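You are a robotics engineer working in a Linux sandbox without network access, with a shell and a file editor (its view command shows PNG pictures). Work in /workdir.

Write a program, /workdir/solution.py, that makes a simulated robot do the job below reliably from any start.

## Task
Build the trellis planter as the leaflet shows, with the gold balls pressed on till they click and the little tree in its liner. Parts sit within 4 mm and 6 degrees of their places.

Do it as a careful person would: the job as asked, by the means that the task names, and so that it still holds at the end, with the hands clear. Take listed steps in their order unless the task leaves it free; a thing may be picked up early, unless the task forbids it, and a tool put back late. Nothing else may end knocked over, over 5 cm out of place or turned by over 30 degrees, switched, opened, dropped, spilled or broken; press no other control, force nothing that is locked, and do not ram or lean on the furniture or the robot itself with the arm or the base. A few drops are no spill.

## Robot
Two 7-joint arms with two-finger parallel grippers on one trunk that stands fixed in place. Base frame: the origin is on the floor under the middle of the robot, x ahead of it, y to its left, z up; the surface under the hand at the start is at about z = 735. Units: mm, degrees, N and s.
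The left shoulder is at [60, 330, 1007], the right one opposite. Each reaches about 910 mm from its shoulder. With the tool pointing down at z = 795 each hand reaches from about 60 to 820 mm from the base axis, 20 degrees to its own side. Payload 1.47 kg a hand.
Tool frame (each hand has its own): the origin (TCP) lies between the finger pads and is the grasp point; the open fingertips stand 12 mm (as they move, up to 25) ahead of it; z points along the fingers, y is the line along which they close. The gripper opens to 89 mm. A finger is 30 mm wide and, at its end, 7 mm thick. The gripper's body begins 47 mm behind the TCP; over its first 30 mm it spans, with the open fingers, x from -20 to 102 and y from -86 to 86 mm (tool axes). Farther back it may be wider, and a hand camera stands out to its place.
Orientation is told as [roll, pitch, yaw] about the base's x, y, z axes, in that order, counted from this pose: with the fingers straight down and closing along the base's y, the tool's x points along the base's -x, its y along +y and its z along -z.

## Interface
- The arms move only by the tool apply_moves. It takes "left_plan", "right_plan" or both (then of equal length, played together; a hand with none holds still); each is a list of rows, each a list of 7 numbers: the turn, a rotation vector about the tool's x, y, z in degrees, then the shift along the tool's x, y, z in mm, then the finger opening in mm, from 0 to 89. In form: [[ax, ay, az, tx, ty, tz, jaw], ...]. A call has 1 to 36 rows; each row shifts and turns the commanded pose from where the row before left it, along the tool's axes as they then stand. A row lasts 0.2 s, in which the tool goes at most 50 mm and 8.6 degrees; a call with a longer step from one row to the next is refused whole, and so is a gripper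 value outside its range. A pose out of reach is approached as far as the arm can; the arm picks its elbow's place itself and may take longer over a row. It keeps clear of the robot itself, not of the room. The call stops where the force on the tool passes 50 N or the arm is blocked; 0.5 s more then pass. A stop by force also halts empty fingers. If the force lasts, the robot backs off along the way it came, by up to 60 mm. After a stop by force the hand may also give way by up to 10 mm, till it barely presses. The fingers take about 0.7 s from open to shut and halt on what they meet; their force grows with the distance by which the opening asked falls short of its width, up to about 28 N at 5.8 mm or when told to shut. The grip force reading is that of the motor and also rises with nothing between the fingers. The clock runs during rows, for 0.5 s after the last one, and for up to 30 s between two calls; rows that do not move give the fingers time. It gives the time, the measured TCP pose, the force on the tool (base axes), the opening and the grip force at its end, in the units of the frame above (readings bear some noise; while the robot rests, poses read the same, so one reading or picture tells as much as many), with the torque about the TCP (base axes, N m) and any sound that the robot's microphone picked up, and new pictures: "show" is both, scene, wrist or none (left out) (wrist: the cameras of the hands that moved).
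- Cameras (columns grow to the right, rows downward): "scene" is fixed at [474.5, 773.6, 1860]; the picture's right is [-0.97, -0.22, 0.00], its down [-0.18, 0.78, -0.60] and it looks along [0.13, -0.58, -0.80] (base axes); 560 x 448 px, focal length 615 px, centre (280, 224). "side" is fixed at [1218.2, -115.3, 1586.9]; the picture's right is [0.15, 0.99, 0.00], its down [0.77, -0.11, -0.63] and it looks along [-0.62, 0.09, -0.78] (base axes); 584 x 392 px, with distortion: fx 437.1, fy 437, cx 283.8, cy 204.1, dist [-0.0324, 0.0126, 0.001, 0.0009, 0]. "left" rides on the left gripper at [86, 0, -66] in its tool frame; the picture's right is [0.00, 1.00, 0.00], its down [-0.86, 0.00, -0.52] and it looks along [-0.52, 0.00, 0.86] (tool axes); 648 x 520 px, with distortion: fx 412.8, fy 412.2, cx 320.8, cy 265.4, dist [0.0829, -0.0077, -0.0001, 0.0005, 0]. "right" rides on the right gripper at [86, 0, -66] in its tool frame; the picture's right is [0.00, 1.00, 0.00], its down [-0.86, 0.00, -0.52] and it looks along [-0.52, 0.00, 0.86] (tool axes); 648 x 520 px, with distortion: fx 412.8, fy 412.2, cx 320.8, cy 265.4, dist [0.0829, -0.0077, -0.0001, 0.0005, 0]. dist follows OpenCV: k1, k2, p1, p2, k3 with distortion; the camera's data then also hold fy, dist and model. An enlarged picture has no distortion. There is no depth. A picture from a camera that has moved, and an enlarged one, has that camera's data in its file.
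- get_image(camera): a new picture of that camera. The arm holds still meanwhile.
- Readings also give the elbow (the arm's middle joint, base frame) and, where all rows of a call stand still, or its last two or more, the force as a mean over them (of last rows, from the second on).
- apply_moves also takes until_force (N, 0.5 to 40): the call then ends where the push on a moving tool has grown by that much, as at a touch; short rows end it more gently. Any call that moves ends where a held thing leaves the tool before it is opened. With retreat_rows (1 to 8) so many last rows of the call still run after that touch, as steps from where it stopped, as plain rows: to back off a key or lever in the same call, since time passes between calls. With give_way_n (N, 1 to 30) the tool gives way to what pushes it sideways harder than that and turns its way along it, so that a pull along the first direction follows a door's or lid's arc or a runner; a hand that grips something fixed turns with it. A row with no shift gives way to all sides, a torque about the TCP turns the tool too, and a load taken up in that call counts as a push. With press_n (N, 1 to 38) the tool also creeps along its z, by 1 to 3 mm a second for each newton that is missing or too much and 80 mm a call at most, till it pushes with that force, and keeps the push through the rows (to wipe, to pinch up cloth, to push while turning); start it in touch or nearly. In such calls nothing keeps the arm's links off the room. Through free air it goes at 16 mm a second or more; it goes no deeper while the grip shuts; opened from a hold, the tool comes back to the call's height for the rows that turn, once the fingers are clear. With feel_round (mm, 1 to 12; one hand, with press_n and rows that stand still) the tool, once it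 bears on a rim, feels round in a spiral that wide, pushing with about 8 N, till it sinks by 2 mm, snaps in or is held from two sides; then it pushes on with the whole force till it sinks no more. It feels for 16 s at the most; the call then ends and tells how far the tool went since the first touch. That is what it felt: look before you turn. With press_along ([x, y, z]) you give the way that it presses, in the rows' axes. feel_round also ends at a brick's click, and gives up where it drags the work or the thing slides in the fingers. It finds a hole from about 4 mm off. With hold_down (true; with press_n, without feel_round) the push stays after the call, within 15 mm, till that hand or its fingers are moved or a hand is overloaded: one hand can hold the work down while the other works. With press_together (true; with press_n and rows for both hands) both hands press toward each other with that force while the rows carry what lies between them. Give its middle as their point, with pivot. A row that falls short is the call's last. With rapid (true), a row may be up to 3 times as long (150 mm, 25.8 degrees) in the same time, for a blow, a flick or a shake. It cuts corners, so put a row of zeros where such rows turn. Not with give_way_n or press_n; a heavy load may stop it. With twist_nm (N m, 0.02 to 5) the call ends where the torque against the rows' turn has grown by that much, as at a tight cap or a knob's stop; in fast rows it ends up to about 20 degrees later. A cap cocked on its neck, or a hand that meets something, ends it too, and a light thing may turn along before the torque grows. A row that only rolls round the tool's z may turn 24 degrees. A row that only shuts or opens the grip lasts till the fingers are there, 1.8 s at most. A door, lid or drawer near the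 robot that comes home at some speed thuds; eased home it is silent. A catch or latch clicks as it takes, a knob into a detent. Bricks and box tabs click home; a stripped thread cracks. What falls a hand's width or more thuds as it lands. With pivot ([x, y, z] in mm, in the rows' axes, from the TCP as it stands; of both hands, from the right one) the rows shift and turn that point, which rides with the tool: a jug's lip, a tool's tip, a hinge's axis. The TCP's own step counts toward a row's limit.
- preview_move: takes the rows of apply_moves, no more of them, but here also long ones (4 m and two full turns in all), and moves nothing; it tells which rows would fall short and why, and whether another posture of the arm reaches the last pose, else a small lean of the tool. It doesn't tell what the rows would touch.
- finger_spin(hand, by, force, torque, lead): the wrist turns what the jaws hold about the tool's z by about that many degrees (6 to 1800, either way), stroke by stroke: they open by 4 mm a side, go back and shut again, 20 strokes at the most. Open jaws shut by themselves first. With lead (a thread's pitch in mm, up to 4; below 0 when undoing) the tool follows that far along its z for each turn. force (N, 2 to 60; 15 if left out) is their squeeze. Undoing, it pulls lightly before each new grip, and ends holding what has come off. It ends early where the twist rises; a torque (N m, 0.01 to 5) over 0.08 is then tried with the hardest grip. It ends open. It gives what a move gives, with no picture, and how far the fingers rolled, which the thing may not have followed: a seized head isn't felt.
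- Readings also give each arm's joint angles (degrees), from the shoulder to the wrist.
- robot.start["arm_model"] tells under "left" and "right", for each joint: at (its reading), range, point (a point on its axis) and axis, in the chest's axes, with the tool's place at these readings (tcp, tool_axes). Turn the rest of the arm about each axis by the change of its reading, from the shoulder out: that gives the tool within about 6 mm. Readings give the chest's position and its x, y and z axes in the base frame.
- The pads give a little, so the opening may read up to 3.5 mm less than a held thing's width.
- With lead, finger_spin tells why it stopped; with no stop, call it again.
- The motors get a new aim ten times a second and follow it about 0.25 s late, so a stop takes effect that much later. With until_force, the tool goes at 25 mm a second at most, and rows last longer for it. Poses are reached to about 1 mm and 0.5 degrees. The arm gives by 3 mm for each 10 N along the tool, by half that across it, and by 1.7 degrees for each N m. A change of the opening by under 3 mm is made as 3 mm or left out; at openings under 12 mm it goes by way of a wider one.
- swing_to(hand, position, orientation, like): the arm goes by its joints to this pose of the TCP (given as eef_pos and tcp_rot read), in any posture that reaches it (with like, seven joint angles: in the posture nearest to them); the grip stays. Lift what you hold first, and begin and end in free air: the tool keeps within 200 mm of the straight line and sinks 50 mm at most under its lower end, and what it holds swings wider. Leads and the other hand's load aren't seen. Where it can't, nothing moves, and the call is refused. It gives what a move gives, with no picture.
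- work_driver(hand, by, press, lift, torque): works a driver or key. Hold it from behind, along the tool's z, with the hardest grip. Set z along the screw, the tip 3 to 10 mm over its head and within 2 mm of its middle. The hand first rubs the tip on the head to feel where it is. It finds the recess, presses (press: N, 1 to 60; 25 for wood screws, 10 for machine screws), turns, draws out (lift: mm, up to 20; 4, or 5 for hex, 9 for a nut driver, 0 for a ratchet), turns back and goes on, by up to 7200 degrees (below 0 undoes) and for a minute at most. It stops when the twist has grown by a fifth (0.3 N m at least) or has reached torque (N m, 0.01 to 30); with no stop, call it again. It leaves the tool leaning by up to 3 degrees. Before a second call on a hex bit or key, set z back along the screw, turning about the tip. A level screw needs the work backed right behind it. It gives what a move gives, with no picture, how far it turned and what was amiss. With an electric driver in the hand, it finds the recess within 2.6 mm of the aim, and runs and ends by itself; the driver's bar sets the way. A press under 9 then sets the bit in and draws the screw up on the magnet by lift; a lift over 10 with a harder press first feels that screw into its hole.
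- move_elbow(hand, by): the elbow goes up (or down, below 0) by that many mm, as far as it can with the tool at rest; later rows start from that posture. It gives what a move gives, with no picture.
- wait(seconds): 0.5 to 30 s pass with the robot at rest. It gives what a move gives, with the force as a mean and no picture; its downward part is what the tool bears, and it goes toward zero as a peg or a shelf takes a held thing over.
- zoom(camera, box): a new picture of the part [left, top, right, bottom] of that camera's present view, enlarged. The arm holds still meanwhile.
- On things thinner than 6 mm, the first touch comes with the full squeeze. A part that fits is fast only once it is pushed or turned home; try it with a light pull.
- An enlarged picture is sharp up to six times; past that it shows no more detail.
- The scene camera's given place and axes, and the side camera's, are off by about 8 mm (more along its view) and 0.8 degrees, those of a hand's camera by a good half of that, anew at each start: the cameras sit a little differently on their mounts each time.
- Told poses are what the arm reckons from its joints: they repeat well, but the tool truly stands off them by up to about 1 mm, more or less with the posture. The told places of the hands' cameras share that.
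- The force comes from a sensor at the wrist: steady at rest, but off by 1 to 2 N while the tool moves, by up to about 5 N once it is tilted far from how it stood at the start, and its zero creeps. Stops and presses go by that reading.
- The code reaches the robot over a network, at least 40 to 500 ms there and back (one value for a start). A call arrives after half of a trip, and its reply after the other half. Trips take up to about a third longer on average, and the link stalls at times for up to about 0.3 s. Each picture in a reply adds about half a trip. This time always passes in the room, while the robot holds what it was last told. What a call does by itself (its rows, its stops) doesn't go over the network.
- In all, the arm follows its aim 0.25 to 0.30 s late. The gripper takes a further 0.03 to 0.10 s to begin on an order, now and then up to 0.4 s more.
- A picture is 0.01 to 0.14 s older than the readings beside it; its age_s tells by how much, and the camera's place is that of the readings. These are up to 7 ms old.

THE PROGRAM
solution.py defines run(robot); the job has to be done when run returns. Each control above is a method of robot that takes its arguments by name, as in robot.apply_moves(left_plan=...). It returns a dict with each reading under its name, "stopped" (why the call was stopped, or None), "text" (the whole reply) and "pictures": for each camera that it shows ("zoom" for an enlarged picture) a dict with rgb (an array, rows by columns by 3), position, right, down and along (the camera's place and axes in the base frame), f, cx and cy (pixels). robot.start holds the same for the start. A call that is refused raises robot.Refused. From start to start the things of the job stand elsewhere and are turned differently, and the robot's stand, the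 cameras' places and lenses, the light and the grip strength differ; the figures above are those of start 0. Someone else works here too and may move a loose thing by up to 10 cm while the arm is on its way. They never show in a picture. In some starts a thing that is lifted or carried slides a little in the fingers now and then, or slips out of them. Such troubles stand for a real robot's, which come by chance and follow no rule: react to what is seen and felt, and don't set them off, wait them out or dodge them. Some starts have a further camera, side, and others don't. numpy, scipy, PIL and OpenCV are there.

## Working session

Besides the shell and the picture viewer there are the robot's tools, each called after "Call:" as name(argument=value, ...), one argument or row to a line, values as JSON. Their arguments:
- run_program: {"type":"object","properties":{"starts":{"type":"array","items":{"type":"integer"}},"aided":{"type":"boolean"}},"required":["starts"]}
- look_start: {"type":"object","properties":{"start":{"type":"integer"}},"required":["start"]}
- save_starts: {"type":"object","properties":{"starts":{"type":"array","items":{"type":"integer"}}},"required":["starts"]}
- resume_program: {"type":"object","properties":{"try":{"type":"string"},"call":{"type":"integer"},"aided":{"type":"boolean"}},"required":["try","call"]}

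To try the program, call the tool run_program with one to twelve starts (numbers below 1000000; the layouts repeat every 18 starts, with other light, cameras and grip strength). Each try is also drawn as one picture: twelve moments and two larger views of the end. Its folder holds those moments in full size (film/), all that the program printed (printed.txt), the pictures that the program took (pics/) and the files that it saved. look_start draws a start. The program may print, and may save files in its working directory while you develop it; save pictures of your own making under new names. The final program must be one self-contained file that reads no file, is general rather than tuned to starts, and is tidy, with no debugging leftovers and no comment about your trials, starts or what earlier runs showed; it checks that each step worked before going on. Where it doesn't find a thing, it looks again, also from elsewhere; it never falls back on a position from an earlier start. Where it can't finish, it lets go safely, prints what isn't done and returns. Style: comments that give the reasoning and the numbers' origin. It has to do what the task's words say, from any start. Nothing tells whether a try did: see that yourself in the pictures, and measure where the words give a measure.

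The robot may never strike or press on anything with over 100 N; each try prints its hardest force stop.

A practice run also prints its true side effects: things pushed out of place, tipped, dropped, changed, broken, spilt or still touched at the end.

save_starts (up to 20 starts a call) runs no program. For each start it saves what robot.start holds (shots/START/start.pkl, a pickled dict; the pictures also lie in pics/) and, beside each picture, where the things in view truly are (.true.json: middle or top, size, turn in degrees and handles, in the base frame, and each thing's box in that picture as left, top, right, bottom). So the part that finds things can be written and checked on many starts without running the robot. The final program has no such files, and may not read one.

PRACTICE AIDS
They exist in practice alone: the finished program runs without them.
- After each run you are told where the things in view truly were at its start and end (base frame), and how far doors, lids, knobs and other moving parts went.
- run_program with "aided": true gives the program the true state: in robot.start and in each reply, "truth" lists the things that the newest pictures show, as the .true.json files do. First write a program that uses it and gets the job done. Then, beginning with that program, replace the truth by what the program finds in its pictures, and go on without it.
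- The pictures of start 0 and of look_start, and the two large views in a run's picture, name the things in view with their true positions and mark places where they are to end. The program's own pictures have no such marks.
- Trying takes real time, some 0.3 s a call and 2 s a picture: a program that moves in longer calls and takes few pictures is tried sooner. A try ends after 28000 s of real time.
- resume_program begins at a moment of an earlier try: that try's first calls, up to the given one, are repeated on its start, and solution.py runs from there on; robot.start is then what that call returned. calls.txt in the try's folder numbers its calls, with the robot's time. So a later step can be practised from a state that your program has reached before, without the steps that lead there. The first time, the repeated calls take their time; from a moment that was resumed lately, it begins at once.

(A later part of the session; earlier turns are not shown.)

Call:
run_program(
  starts=[95,96,97,98,99,100,101,102,103,104],
)

```text
start 95: the program ran to its end; ended at 939 s after 503 calls; force stops 0; side effects: none; picture: runs/032_start95/film.png
truly, at the start (base frame, mm): grooved post middle [560.0, -82.0, 813.0], turned -90.0 degrees; grooved post middle [560.0, -134.0, 813.0], turned -90.0 degrees; grooved post middle [560.0, -186.0, 813.0], turned -90.0 degrees; grooved post middle [560.0, -238.0, 813.0], turned -90.0 degrees; trellis panel middle [625.0, 370.0, 794.0], turned -90.0 degrees; trellis panel middle [683.0, 370.0, 794.0], turned -90.0 degrees; trellis panel middle [741.0, 370.0, 794.0], turned -90.0 degrees; trellis panel middle [799.0, 370.0, 794.0], turned -90.0 degrees; planter rim middle [794.0, 90.0, 763.0], turned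 -90.0 degrees; zinc liner middle [814.0, -130.0, 805.0], turned -90.0 degrees; silk box tree middle [640.0, -136.0, 853.0], turned -153.0 degrees; ball finial middle [640.0, 241.0, 761.0], turned 32.0 degrees; ball finial middle [578.0, 368.0, 761.0], turned -77.0 degrees; ball finial middle [655.0, 287.0, 761.0], turned 117.0 degrees; ball finial middle [526.0, 205.0, 761.0], turned -114.0 degrees; planter base middle [615.0, 90.0, 756.0], turned -90.0 degrees
truly, at the end (base frame, mm): grooved post middle [673.0, 148.0, 819.0], turned -90.0 degrees; grooved post middle [557.0, 148.0, 819.0], turned -180.0 degrees; grooved post middle [674.0, 31.0, 819.0], turned -180.0 degrees; grooved post middle [557.0, 32.0, 819.0], turned 0.0 degrees; trellis panel middle [616.0, 31.0, 816.0], turned 0.0 degrees; trellis panel middle [557.0, 89.0, 816.0], turned -90.0 degrees; trellis panel middle [616.0, 147.0, 816.0], turned 0.0 degrees; trellis panel middle [673.0, 90.0, 816.0], turned 90.0 degrees; planter rim middle [615.0, 90.0, 872.0], turned -180.0 degrees; zinc liner middle [615.0, 91.0, 827.0], turned -107.0 degrees; silk box tree middle [615.0, 90.0, 880.0], turned 162.0 degrees; ball finial middle [673.0, 148.0, 893.0], turned -13.0 degrees; ball finial middle [557.0, 148.0, 893.0], turned -33.0 degrees; ball finial middle [557.0, 32.0, 893.0], turned 119.0 degrees; ball finial middle [674.0, 31.0, 893.0], turned 20.0 degrees
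The planter is built.

start 96: the program ran to its end; ended at 3249 s after 1742 calls; force stops 0; side effects: none; picture: runs/032_start96/film.png
truly, at the start (base frame, mm): grooved post middle [560.0, -282.0, 813.0], turned -90.0 degrees; grooved post middle [560.0, -334.0, 813.0], turned -90.0 degrees; grooved post middle [560.0, -386.0, 813.0], turned -90.0 degrees; grooved post middle [560.0, -438.0, 813.0], turned -90.0 degrees; trellis panel middle [625.0, 170.0, 794.0], turned -90.0 degrees; trellis panel middle [683.0, 170.0, 794.0], turned -90.0 degrees; trellis panel middle [741.0, 170.0, 794.0], turned -90.0 degrees; trellis panel middle [799.0, 170.0, 794.0], turned -90.0 degrees; planter rim middle [794.0, -110.0, 763.0], turned -90.0 degrees; zinc liner middle [697.0, -266.0, 805.0], turned 2.0 degrees; silk box tree middle [779.0, -430.0, 853.0], turned -170.0 degrees; ball finial middle [682.0, 51.0, 761.0], turned 80.0 degrees; ball finial middle [636.0, 327.0, 746.0], turned 25.0 degrees; ball finial middle [771.0, 9.0, 761.0], turned 158.0 degrees; ball finial middle [601.0, 1.0, 761.0], turned -132.0 degrees; planter base middle [615.0, -110.0, 756.0], turned -90.0 degrees
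truly, at the end (base frame, mm): grooved post middle [555.0, -53.0, 819.0], turned -89.0 degrees; grooved post middle [555.0, -170.0, 820.0], turned -89.0 degrees; grooved post middle [680.0, -167.0, 820.0], turned -90.0 degrees; grooved post middle [677.0, -52.0, 819.0], turned -89.0 degrees; trellis panel middle [678.0, -109.0, 816.0], turned -88.0 degrees; trellis panel middle [555.0, -111.0, 816.0], turned 90.0 degrees; trellis panel middle [616.0, -53.0, 816.0], turned 0.0 degrees; trellis panel middle [615.0, -168.0, 821.0], turned -177.0 degrees; planter rim middle [793.0, -134.0, 763.0], turned -90.0 degrees; zinc liner middle [700.0, -267.0, 805.0], turned 2.0 degrees; silk box tree middle [779.0, -430.0, 853.0], turned -170.0 degrees; ball finial middle [682.0, 51.0, 761.0], turned 80.0 degrees; ball finial middle [636.0, 327.0, 746.0], turned 25.0 degrees; ball finial middle [771.0, 9.0, 761.0], turned 158.0 degrees; ball finial middle [601.0, 1.0, 761.0], turned -132.0 degrees
Looking again, as the panel is not to be seen in its seat.
Looking again, as the panel does not go in.
Looking again, as the rim does not go in.
Looking again, as the rim does not go in.
Looking again, as the rim does not go in.
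Looking again, as the rim does not go in.
Looking again, as the rim does not go in.
Looking again, as the rim does not go in.
Stopping, as the rim does not go in.
Not done: 1 x rim not built in, 4 x ball not built in, 1 x liner not built in, 1 x tree not built in.

start 97: the program ran to its end; ended at 1053 s after 479 calls; force stops 0; side effects: none; picture: runs/032_start97/film.png
truly, at the start (base frame, mm): grooved post middle [560.0, -182.0, 813.0], turned -90.0 degrees; grooved post middle [560.0, -234.0, 813.0], turned -90.0 degrees; grooved post middle [560.0, -286.0, 813.0], turned -90.0 degrees; grooved post middle [560.0, -338.0, 813.0], turned -90.0 degrees; trellis panel middle [625.0, 270.0, 794.0], turned -90.0 degrees; trellis panel middle [683.0, 270.0, 794.0], turned -90.0 degrees; trellis panel middle [741.0, 270.0, 794.0], turned -90.0 degrees; trellis panel middle [799.0, 270.0, 794.0], turned -90.0 degrees; planter rim middle [794.0, -10.0, 763.0], turned -90.0 degrees; zinc liner middle [701.0, -160.0, 805.0], turned -109.0 degrees; silk box tree middle [735.0, -342.0, 853.0], turned 97.0 degrees; ball finial middle [729.0, 101.0, 761.0], turned -122.0 degrees; ball finial middle [682.0, 116.0, 761.0], turned -117.0 degrees; ball finial middle [847.0, 177.0, 761.0], turned -72.0 degrees; ball finial middle [625.0, 146.0, 761.0], turned -23.0 degrees; planter base middle [615.0, -10.0, 756.0], turned -90.0 degrees
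truly, at the end (base frame, mm): grooved post middle [673.0, 48.0, 819.0], turned 0.0 degrees; grooved post middle [557.0, 48.0, 819.0], turned 0.0 degrees; grooved post middle [673.0, -68.0, 819.0], turned -90.0 degrees; grooved post middle [557.0, -68.0, 819.0], turned -90.0 degrees; trellis panel middle [616.0, -69.0, 816.0], turned 0.0 degrees; trellis panel middle [557.0, -11.0, 816.0], turned -90.0 degrees; trellis panel middle [616.0, 48.0, 816.0], turned 0.0 degrees; trellis panel middle [674.0, -10.0, 816.0], turned -89.0 degrees; planter rim middle [616.0, -11.0, 871.0], turned -90.0 degrees; zinc liner middle [616.0, -9.0, 827.0], turned -62.0 degrees; silk box tree middle [614.0, -8.0, 880.0], turned -173.0 degrees; ball finial middle [673.0, 48.0, 893.0], turned -76.0 degrees; ball finial middle [557.0, 48.0, 893.0], turned -113.0 degrees; ball finial middle [673.0, -68.0, 893.0], turned -143.0 degrees; ball finial middle [557.0, -68.0, 893.0], turned -144.0 degrees
The planter is built.

start 98: the program ran to its end; ended at 985 s after 515 calls; force stops 0; side effects: none; picture: runs/032_start98/film.png
truly, at the start (base frame, mm): grooved post middle [560.0, -232.0, 813.0], turned -90.0 degrees; grooved post middle [560.0, -284.0, 813.0], turned -90.0 degrees; grooved post middle [560.0, -336.0, 813.0], turned -90.0 degrees; grooved post middle [560.0, -388.0, 813.0], turned -90.0 degrees; trellis panel middle [625.0, 220.0, 794.0], turned -90.0 degrees; trellis panel middle [683.0, 220.0, 794.0], turned -90.0 degrees; trellis panel middle [741.0, 220.0, 794.0], turned -90.0 degrees; trellis panel middle [799.0, 220.0, 794.0], turned -90.0 degrees; planter rim middle [794.0, -60.0, 763.0], turned -90.0 degrees; zinc liner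 middle [685.0, -244.0, 805.0], turned -120.0 degrees; silk box tree middle [743.0, -411.0, 853.0], turned 43.0 degrees; ball finial middle [626.0, 397.0, 746.0], turned -156.0 degrees; ball finial middle [574.0, 179.0, 761.0], turned -63.0 degrees; ball finial middle [541.0, 309.0, 751.0], turned -18.0 degrees; ball finial middle [774.0, 309.0, 751.0], turned -97.0 degrees; planter base middle [615.0, -60.0, 756.0], turned -90.0 degrees
truly, at the end (base frame, mm): grooved post middle [557.0, -118.0, 819.0], turned -90.0 degrees; grooved post middle [673.0, -118.0, 819.0], turned -90.0 degrees; grooved post middle [557.0, -2.0, 819.0], turned 0.0 degrees; grooved post middle [673.0, -2.0, 819.0], turned -90.0 degrees; trellis panel middle [616.0, -118.0, 816.0], turned 0.0 degrees; trellis panel middle [616.0, -2.0, 816.0], turned 0.0 degrees; trellis panel middle [557.0, -60.0, 816.0], turned -90.0 degrees; trellis panel middle [674.0, -60.0, 816.0], turned -90.0 degrees; planter rim middle [616.0, -60.0, 871.0], turned 0.0 degrees; zinc liner middle [616.0, -59.0, 827.0], turned -75.0 degrees; silk box tree middle [615.0, -61.0, 880.0], turned -17.0 degrees; ball finial middle [673.0, -118.0, 893.0], turned 88.0 degrees; ball finial middle [557.0, -118.0, 893.0], turned 132.0 degrees; ball finial middle [557.0, -2.0, 893.0], turned -93.0 degrees; ball finial middle [673.0, -2.0, 893.0], turned -141.0 degrees
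The planter is built.

start 99: the program ran to its end; ended at 1250 s after 680 calls; force stops 0; side effects: none; picture: runs/032_start99/film.png
truly, at the start (base frame, mm): grooved post middle [560.0, -182.0, 813.0], turned -90.0 degrees; grooved post middle [560.0, -234.0, 813.0], turned -90.0 degrees; grooved post middle [560.0, -286.0, 813.0], turned -90.0 degrees; grooved post middle [560.0, -338.0, 813.0], turned -90.0 degrees; trellis panel middle [625.0, 270.0, 794.0], turned -90.0 degrees; trellis panel middle [683.0, 270.0, 794.0], turned -90.0 degrees; trellis panel middle [741.0, 270.0, 794.0], turned -90.0 degrees; trellis panel middle [799.0, 270.0, 794.0], turned -90.0 degrees; planter rim middle [794.0, -10.0, 763.0], turned -90.0 degrees; zinc liner middle [750.0, -159.0, 805.0], turned 18.0 degrees; silk box tree middle [685.0, -317.0, 853.0], turned -117.0 degrees; ball finial middle [662.0, 169.0, 761.0], turned 137.0 degrees; ball finial middle [731.0, 121.0, 761.0], turned 79.0 degrees; ball finial middle [528.0, 97.0, 761.0], turned 12.0 degrees; ball finial middle [806.0, 100.0, 761.0], turned -153.0 degrees; planter base middle [615.0, -10.0, 756.0], turned -90.0 degrees
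truly, at the end (base frame, mm): grooved post middle [557.0, -68.0, 819.0], turned -90.0 degrees; grooved post middle [674.0, -68.0, 819.0], turned -90.0 degrees; grooved post middle [557.0, 48.0, 819.0], turned 0.0 degrees; grooved post middle [673.0, 48.0, 819.0], turned -180.0 degrees; trellis panel middle [558.0, -10.0, 816.0], turned -90.0 degrees; trellis panel middle [616.0, 48.0, 816.0], turned 0.0 degrees; trellis panel middle [616.0, -68.0, 816.0], turned 0.0 degrees; trellis panel middle [674.0, -10.0, 816.0], turned -90.0 degrees; planter rim middle [616.0, -11.0, 871.0], turned 180.0 degrees; zinc liner middle [615.0, -11.0, 827.0], turned 47.0 degrees; silk box tree middle [614.0, -11.0, 880.0], turned 168.0 degrees; ball finial middle [557.0, -68.0, 893.0], turned 75.0 degrees; ball finial middle [557.0, 48.0, 893.0], turned 139.0 degrees; ball finial middle [673.0, 48.0, 893.0], turned 87.0 degrees; ball finial middle [674.0, -68.0, 893.0], turned 162.0 degrees
Looking again, as the rim does not go in.
The planter is built.

start 100: the program ran to its end; ended at 887 s after 492 calls; force stops 0; side effects: none; picture: runs/032_start100/film.png
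truly, at the start (base frame, mm): grooved post middle [560.0, -82.0, 813.0], turned -90.0 degrees; grooved post middle [560.0, -134.0, 813.0], turned -90.0 degrees; grooved post middle [560.0, -186.0, 813.0], turned -90.0 degrees; grooved post middle [560.0, -238.0, 813.0], turned -90.0 degrees; trellis panel middle [625.0, 370.0, 794.0], turned -90.0 degrees; trellis panel middle [683.0, 370.0, 794.0], turned -90.0 degrees; trellis panel middle [741.0, 370.0, 794.0], turned -90.0 degrees; trellis panel middle [799.0, 370.0, 794.0], turned -90.0 degrees; planter rim middle [794.0, 90.0, 763.0], turned -90.0 degrees; zinc liner middle [666.0, -101.0, 805.0], turned 162.0 degrees; silk box tree middle [794.0, -154.0, 853.0], turned -165.0 degrees; ball finial middle [606.0, 459.0, 751.0], turned 123.0 degrees; ball finial middle [632.0, 279.0, 761.0], turned 35.0 degrees; ball finial middle [729.0, 233.0, 761.0], turned -72.0 degrees; ball finial middle [521.0, -20.0, 761.0], turned -135.0 degrees; planter base middle [615.0, 90.0, 756.0], turned -90.0 degrees
truly, at the end (base frame, mm): grooved post middle [673.0, 148.0, 819.0], turned -90.0 degrees; grooved post middle [557.0, 32.0, 819.0], turned 0.0 degrees; grooved post middle [557.0, 148.0, 819.0], turned -90.0 degrees; grooved post middle [673.0, 32.0, 819.0], turned 180.0 degrees; trellis panel middle [616.0, 32.0, 816.0], turned 0.0 degrees; trellis panel middle [616.0, 148.0, 816.0], turned 0.0 degrees; trellis panel middle [557.0, 90.0, 816.0], turned -90.0 degrees; trellis panel middle [674.0, 91.0, 816.0], turned 90.0 degrees; planter rim middle [615.0, 90.0, 871.0], turned -180.0 degrees; zinc liner middle [615.0, 90.0, 827.0], turned -65.0 degrees; silk box tree middle [615.0, 90.0, 880.0], turned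 -149.0 degrees; ball finial middle [557.0, 148.0, 893.0], turned 152.0 degrees; ball finial middle [673.0, 148.0, 893.0], turned -144.0 degrees; ball finial middle [557.0, 32.0, 893.0], turned -41.0 degrees; ball finial middle [673.0, 32.0, 893.0], turned 151.0 degrees
The planter is built.

start 101: the program ran to its end; ended at 1052 s after 518 calls; force stops 0; side effects: none; picture: runs/032_start101/film.png
truly, at the start (base frame, mm): grooved post middle [560.0, -182.0, 813.0], turned -90.0 degrees; grooved post middle [560.0, -234.0, 813.0], turned -90.0 degrees; grooved post middle [560.0, -286.0, 813.0], turned -90.0 degrees; grooved post middle [560.0, -338.0, 813.0], turned -90.0 degrees; trellis panel middle [625.0, 270.0, 794.0], turned -90.0 degrees; trellis panel middle [683.0, 270.0, 794.0], turned -90.0 degrees; trellis panel middle [741.0, 270.0, 794.0], turned -90.0 degrees; trellis panel middle [799.0, 270.0, 794.0], turned -90.0 degrees; planter rim middle [794.0, -10.0, 763.0], turned -90.0 degrees; zinc liner middle [801.0, -266.0, 805.0], turned 41.0 degrees; silk box tree middle [644.0, -338.0, 853.0], turned 16.0 degrees; ball finial middle [544.0, 341.0, 761.0], turned -57.0 degrees; ball finial middle [618.0, 190.0, 761.0], turned -25.0 degrees; ball finial middle [594.0, 94.0, 761.0], turned -108.0 degrees; ball finial middle [743.0, 140.0, 761.0], turned -130.0 degrees; planter base middle [615.0, -10.0, 756.0], turned -90.0 degrees
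truly, at the end (base frame, mm): grooved post middle [673.0, -68.0, 819.0], turned -90.0 degrees; grooved post middle [557.0, -68.0, 819.0], turned -90.0 degrees; grooved post middle [557.0, 48.0, 819.0], turned 1.0 degrees; grooved post middle [673.0, 48.0, 819.0], turned 180.0 degrees; trellis panel middle [616.0, 48.0, 816.0], turned 0.0 degrees; trellis panel middle [558.0, -10.0, 816.0], turned -90.0 degrees; trellis panel middle [616.0, -69.0, 816.0], turned 0.0 degrees; trellis panel middle [674.0, -10.0, 816.0], turned -90.0 degrees; planter rim middle [616.0, -10.0, 871.0], turned -90.0 degrees; zinc liner middle [615.0, -10.0, 827.0], turned 117.0 degrees; silk box tree middle [614.0, -9.0, 880.0], turned -52.0 degrees; ball finial middle [557.0, 48.0, 893.0], turned 63.0 degrees; ball finial middle [557.0, -68.0, 893.0], turned -97.0 degrees; ball finial middle [673.0, -68.0, 893.0], turned 13.0 degrees; ball finial middle [673.0, 48.0, 893.0], turned -100.0 degrees
The planter is built.

start 102: the program ran to its end; ended at 1072 s after 508 calls; force stops 0; side effects: none; picture: runs/032_start102/film.png
truly, at the start (base frame, mm): grooved post middle [560.0, -82.0, 813.0], turned -90.0 degrees; grooved post middle [560.0, -134.0, 813.0], turned -90.0 degrees; grooved post middle [560.0, -186.0, 813.0], turned -90.0 degrees; grooved post middle [560.0, -238.0, 813.0], turned -90.0 degrees; trellis panel middle [625.0, 370.0, 794.0], turned -90.0 degrees; trellis panel middle [683.0, 370.0, 794.0], turned -90.0 degrees; trellis panel middle [741.0, 370.0, 794.0], turned -90.0 degrees; trellis panel middle [799.0, 370.0, 794.0], turned -90.0 degrees; planter rim middle [794.0, 90.0, 763.0], turned -90.0 degrees; zinc liner middle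 [738.0, -62.0, 805.0], turned 167.0 degrees; silk box tree middle [684.0, -240.0, 853.0], turned -5.0 degrees; ball finial middle [585.0, 386.0, 761.0], turned -128.0 degrees; ball finial middle [566.0, 195.0, 761.0], turned 147.0 degrees; ball finial middle [709.0, 258.0, 761.0], turned 32.0 degrees; ball finial middle [607.0, -55.0, 761.0], turned -10.0 degrees; planter base middle [615.0, 90.0, 756.0], turned -90.0 degrees
truly, at the end (base frame, mm): grooved post middle [673.0, 148.0, 819.0], turned -90.0 degrees; grooved post middle [557.0, 148.0, 819.0], turned -91.0 degrees; grooved post middle [673.0, 32.0, 819.0], turned 180.0 degrees; grooved post middle [557.0, 32.0, 819.0], turned 0.0 degrees; trellis panel middle [616.0, 32.0, 816.0], turned 0.0 degrees; trellis panel middle [557.0, 90.0, 816.0], turned -90.0 degrees; trellis panel middle [615.0, 147.0, 816.0], turned 0.0 degrees; trellis panel middle [741.0, 169.0, 768.0], turned 16.0 degrees; planter rim middle [794.0, 90.0, 763.0], turned -90.0 degrees; zinc liner middle [738.0, -62.0, 805.0], turned 167.0 degrees; silk box tree middle [684.0, -240.0, 853.0], turned -5.0 degrees; ball finial middle [585.0, 386.0, 761.0], turned -128.0 degrees; ball finial middle [566.0, 195.0, 761.0], turned 147.0 degrees; ball finial middle [709.0, 258.0, 761.0], turned 32.0 degrees; ball finial middle [607.0, -55.0, 761.0], turned -10.0 degrees
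Looking again, as the part slipped out of the fingers.
Looking again, as neither hand can take a panel from where it is.
Looking again, as neither hand can take a panel from where it is.
Looking again, as neither hand can take a panel from where it is.
Looking again, as neither hand can take a panel from where it is.
Looking again, as neither hand can take a panel from where it is.
Stopping, as neither hand can take a panel from where it is.
Not done: 1 x panel not built in, 1 x rim not built in, 4 x ball not built in, 1 x liner not built in, 1 x tree not built in.

start 103: the program ran to its end; ended at 1022 s after 543 calls; force stops 0; side effects: none; picture: runs/032_start103/film.png
truly, at the start (base frame, mm): grooved post middle [560.0, -182.0, 813.0], turned -90.0 degrees; grooved post middle [560.0, -234.0, 813.0], turned -90.0 degrees; grooved post middle [560.0, -286.0, 813.0], turned -90.0 degrees; grooved post middle [560.0, -338.0, 813.0], turned -90.0 degrees; trellis panel middle [625.0, 270.0, 794.0], turned -90.0 degrees; trellis panel middle [683.0, 270.0, 794.0], turned -90.0 degrees; trellis panel middle [741.0, 270.0, 794.0], turned -90.0 degrees; trellis panel middle [799.0, 270.0, 794.0], turned -90.0 degrees; planter rim middle [794.0, -10.0, 763.0], turned -90.0 degrees; zinc liner middle [797.0, -269.0, 805.0], turned -52.0 degrees; silk box tree middle [652.0, -350.0, 853.0], turned -58.0 degrees; ball finial middle [524.0, 341.0, 761.0], turned 150.0 degrees; ball finial middle [604.0, 368.0, 746.0], turned -178.0 degrees; ball finial middle [598.0, 182.0, 761.0], turned 36.0 degrees; ball finial middle [663.0, 168.0, 761.0], turned -89.0 degrees; planter base middle [615.0, -10.0, 756.0], turned -90.0 degrees
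truly, at the end (base frame, mm): grooved post middle [557.0, 48.0, 819.0], turned 0.0 degrees; grooved post middle [558.0, -68.0, 819.0], turned -90.0 degrees; grooved post middle [674.0, -68.0, 819.0], turned -90.0 degrees; grooved post middle [674.0, 48.0, 819.0], turned 0.0 degrees; trellis panel middle [557.0, -10.0, 816.0], turned -90.0 degrees; trellis panel middle [616.0, 48.0, 816.0], turned 0.0 degrees; trellis panel middle [616.0, -69.0, 816.0], turned 0.0 degrees; trellis panel middle [674.0, -10.0, 816.0], turned -90.0 degrees; planter rim middle [616.0, -11.0, 871.0], turned -90.0 degrees; zinc liner middle [615.0, -9.0, 827.0], turned 53.0 degrees; silk box tree middle [614.0, -8.0, 880.0], turned -132.0 degrees; ball finial middle [557.0, 48.0, 893.0], turned -128.0 degrees; ball finial middle [674.0, -68.0, 893.0], turned -78.0 degrees; ball finial middle [558.0, -68.0, 893.0], turned -69.0 degrees; ball finial middle [674.0, 48.0, 893.0], turned -44.0 degrees
The planter is built.

start 104: the program ran to its end; ended at 1334 s after 739 calls; force stops 0; side effects: none; picture: runs/032_start104/film.png
truly, at the start (base frame, mm): grooved post middle [560.0, -182.0, 813.0], turned -90.0 degrees; grooved post middle [560.0, -234.0, 813.0], turned -90.0 degrees; grooved post middle [560.0, -286.0, 813.0], turned -90.0 degrees; grooved post middle [560.0, -338.0, 813.0], turned -90.0 degrees; trellis panel middle [625.0, 270.0, 794.0], turned -90.0 degrees; trellis panel middle [683.0, 270.0, 794.0], turned -90.0 degrees; trellis panel middle [741.0, 270.0, 794.0], turned -90.0 degrees; trellis panel middle [799.0, 270.0, 794.0], turned -90.0 degrees; planter rim middle [794.0, -10.0, 763.0], turned -90.0 degrees; zinc liner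 middle [734.0, -160.0, 805.0], turned -66.0 degrees; silk box tree middle [690.0, -342.0, 853.0], turned -178.0 degrees; ball finial middle [709.0, 154.0, 761.0], turned 87.0 degrees; ball finial middle [835.0, 227.0, 761.0], turned -70.0 degrees; ball finial middle [621.0, 442.0, 746.0], turned 148.0 degrees; ball finial middle [573.0, 347.0, 761.0], turned 108.0 degrees; planter base middle [615.0, -10.0, 756.0], turned -90.0 degrees
truly, at the end (base frame, mm): grooved post middle [673.0, 48.0, 819.0], turned 0.0 degrees; grooved post middle [557.0, -68.0, 819.0], turned -90.0 degrees; grooved post middle [557.0, 48.0, 819.0], turned 0.0 degrees; grooved post middle [673.0, -68.0, 819.0], turned -90.0 degrees; trellis panel middle [557.0, -10.0, 816.0], turned -90.0 degrees; trellis panel middle [616.0, 48.0, 816.0], turned 0.0 degrees; trellis panel middle [616.0, -69.0, 816.0], turned 0.0 degrees; trellis panel middle [674.0, -10.0, 816.0], turned -90.0 degrees; planter rim middle [616.0, -10.0, 871.0], turned -180.0 degrees; zinc liner middle [616.0, -9.0, 827.0], turned -21.0 degrees; silk box tree middle [615.0, -9.0, 880.0], turned -44.0 degrees; ball finial middle [557.0, -68.0, 893.0], turned -68.0 degrees; ball finial middle [673.0, 48.0, 893.0], turned -100.0 degrees; ball finial middle [673.0, -68.0, 893.0], turned -17.0 degrees; ball finial middle [557.0, 48.0, 893.0], turned -69.0 degrees
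Looking again, as the panel is not to be seen in its seat.
Looking again, as the rim is not to be seen in the hand.
The planter is built.
```

```bash
cd /workdir; md5sum solution.py runs/032_start96/solution.py
```

```text
bc4baef6cac9c324ccfbbccc2d0cd22e  solution.py
bc4baef6cac9c324ccfbbccc2d0cd22e  runs/032_start96/solution.py
```

View /workdir/runs/032_start96/film.png

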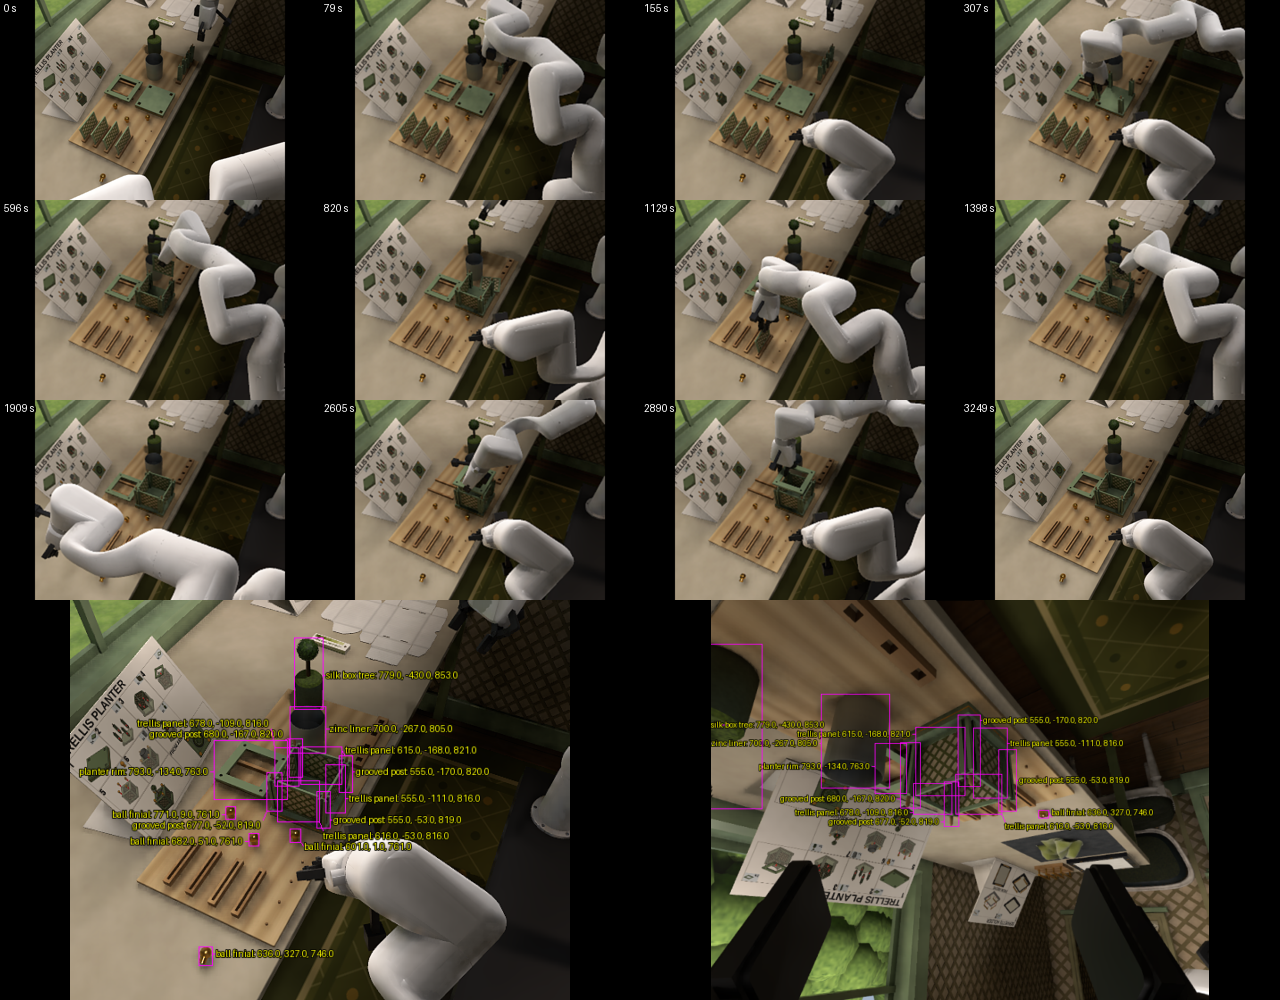

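View /workdir/runs/032_start102/film.png

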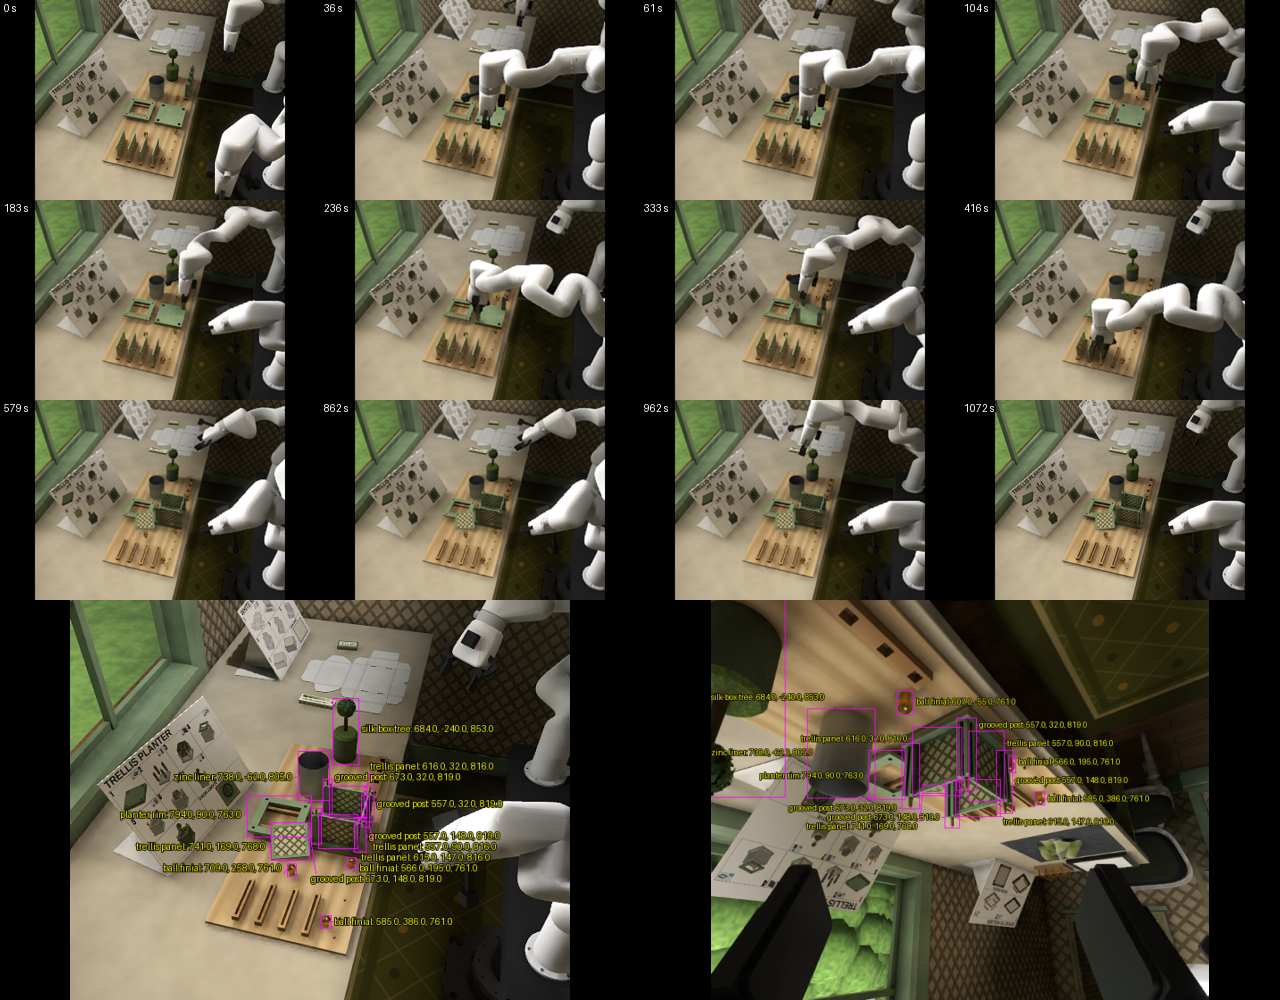

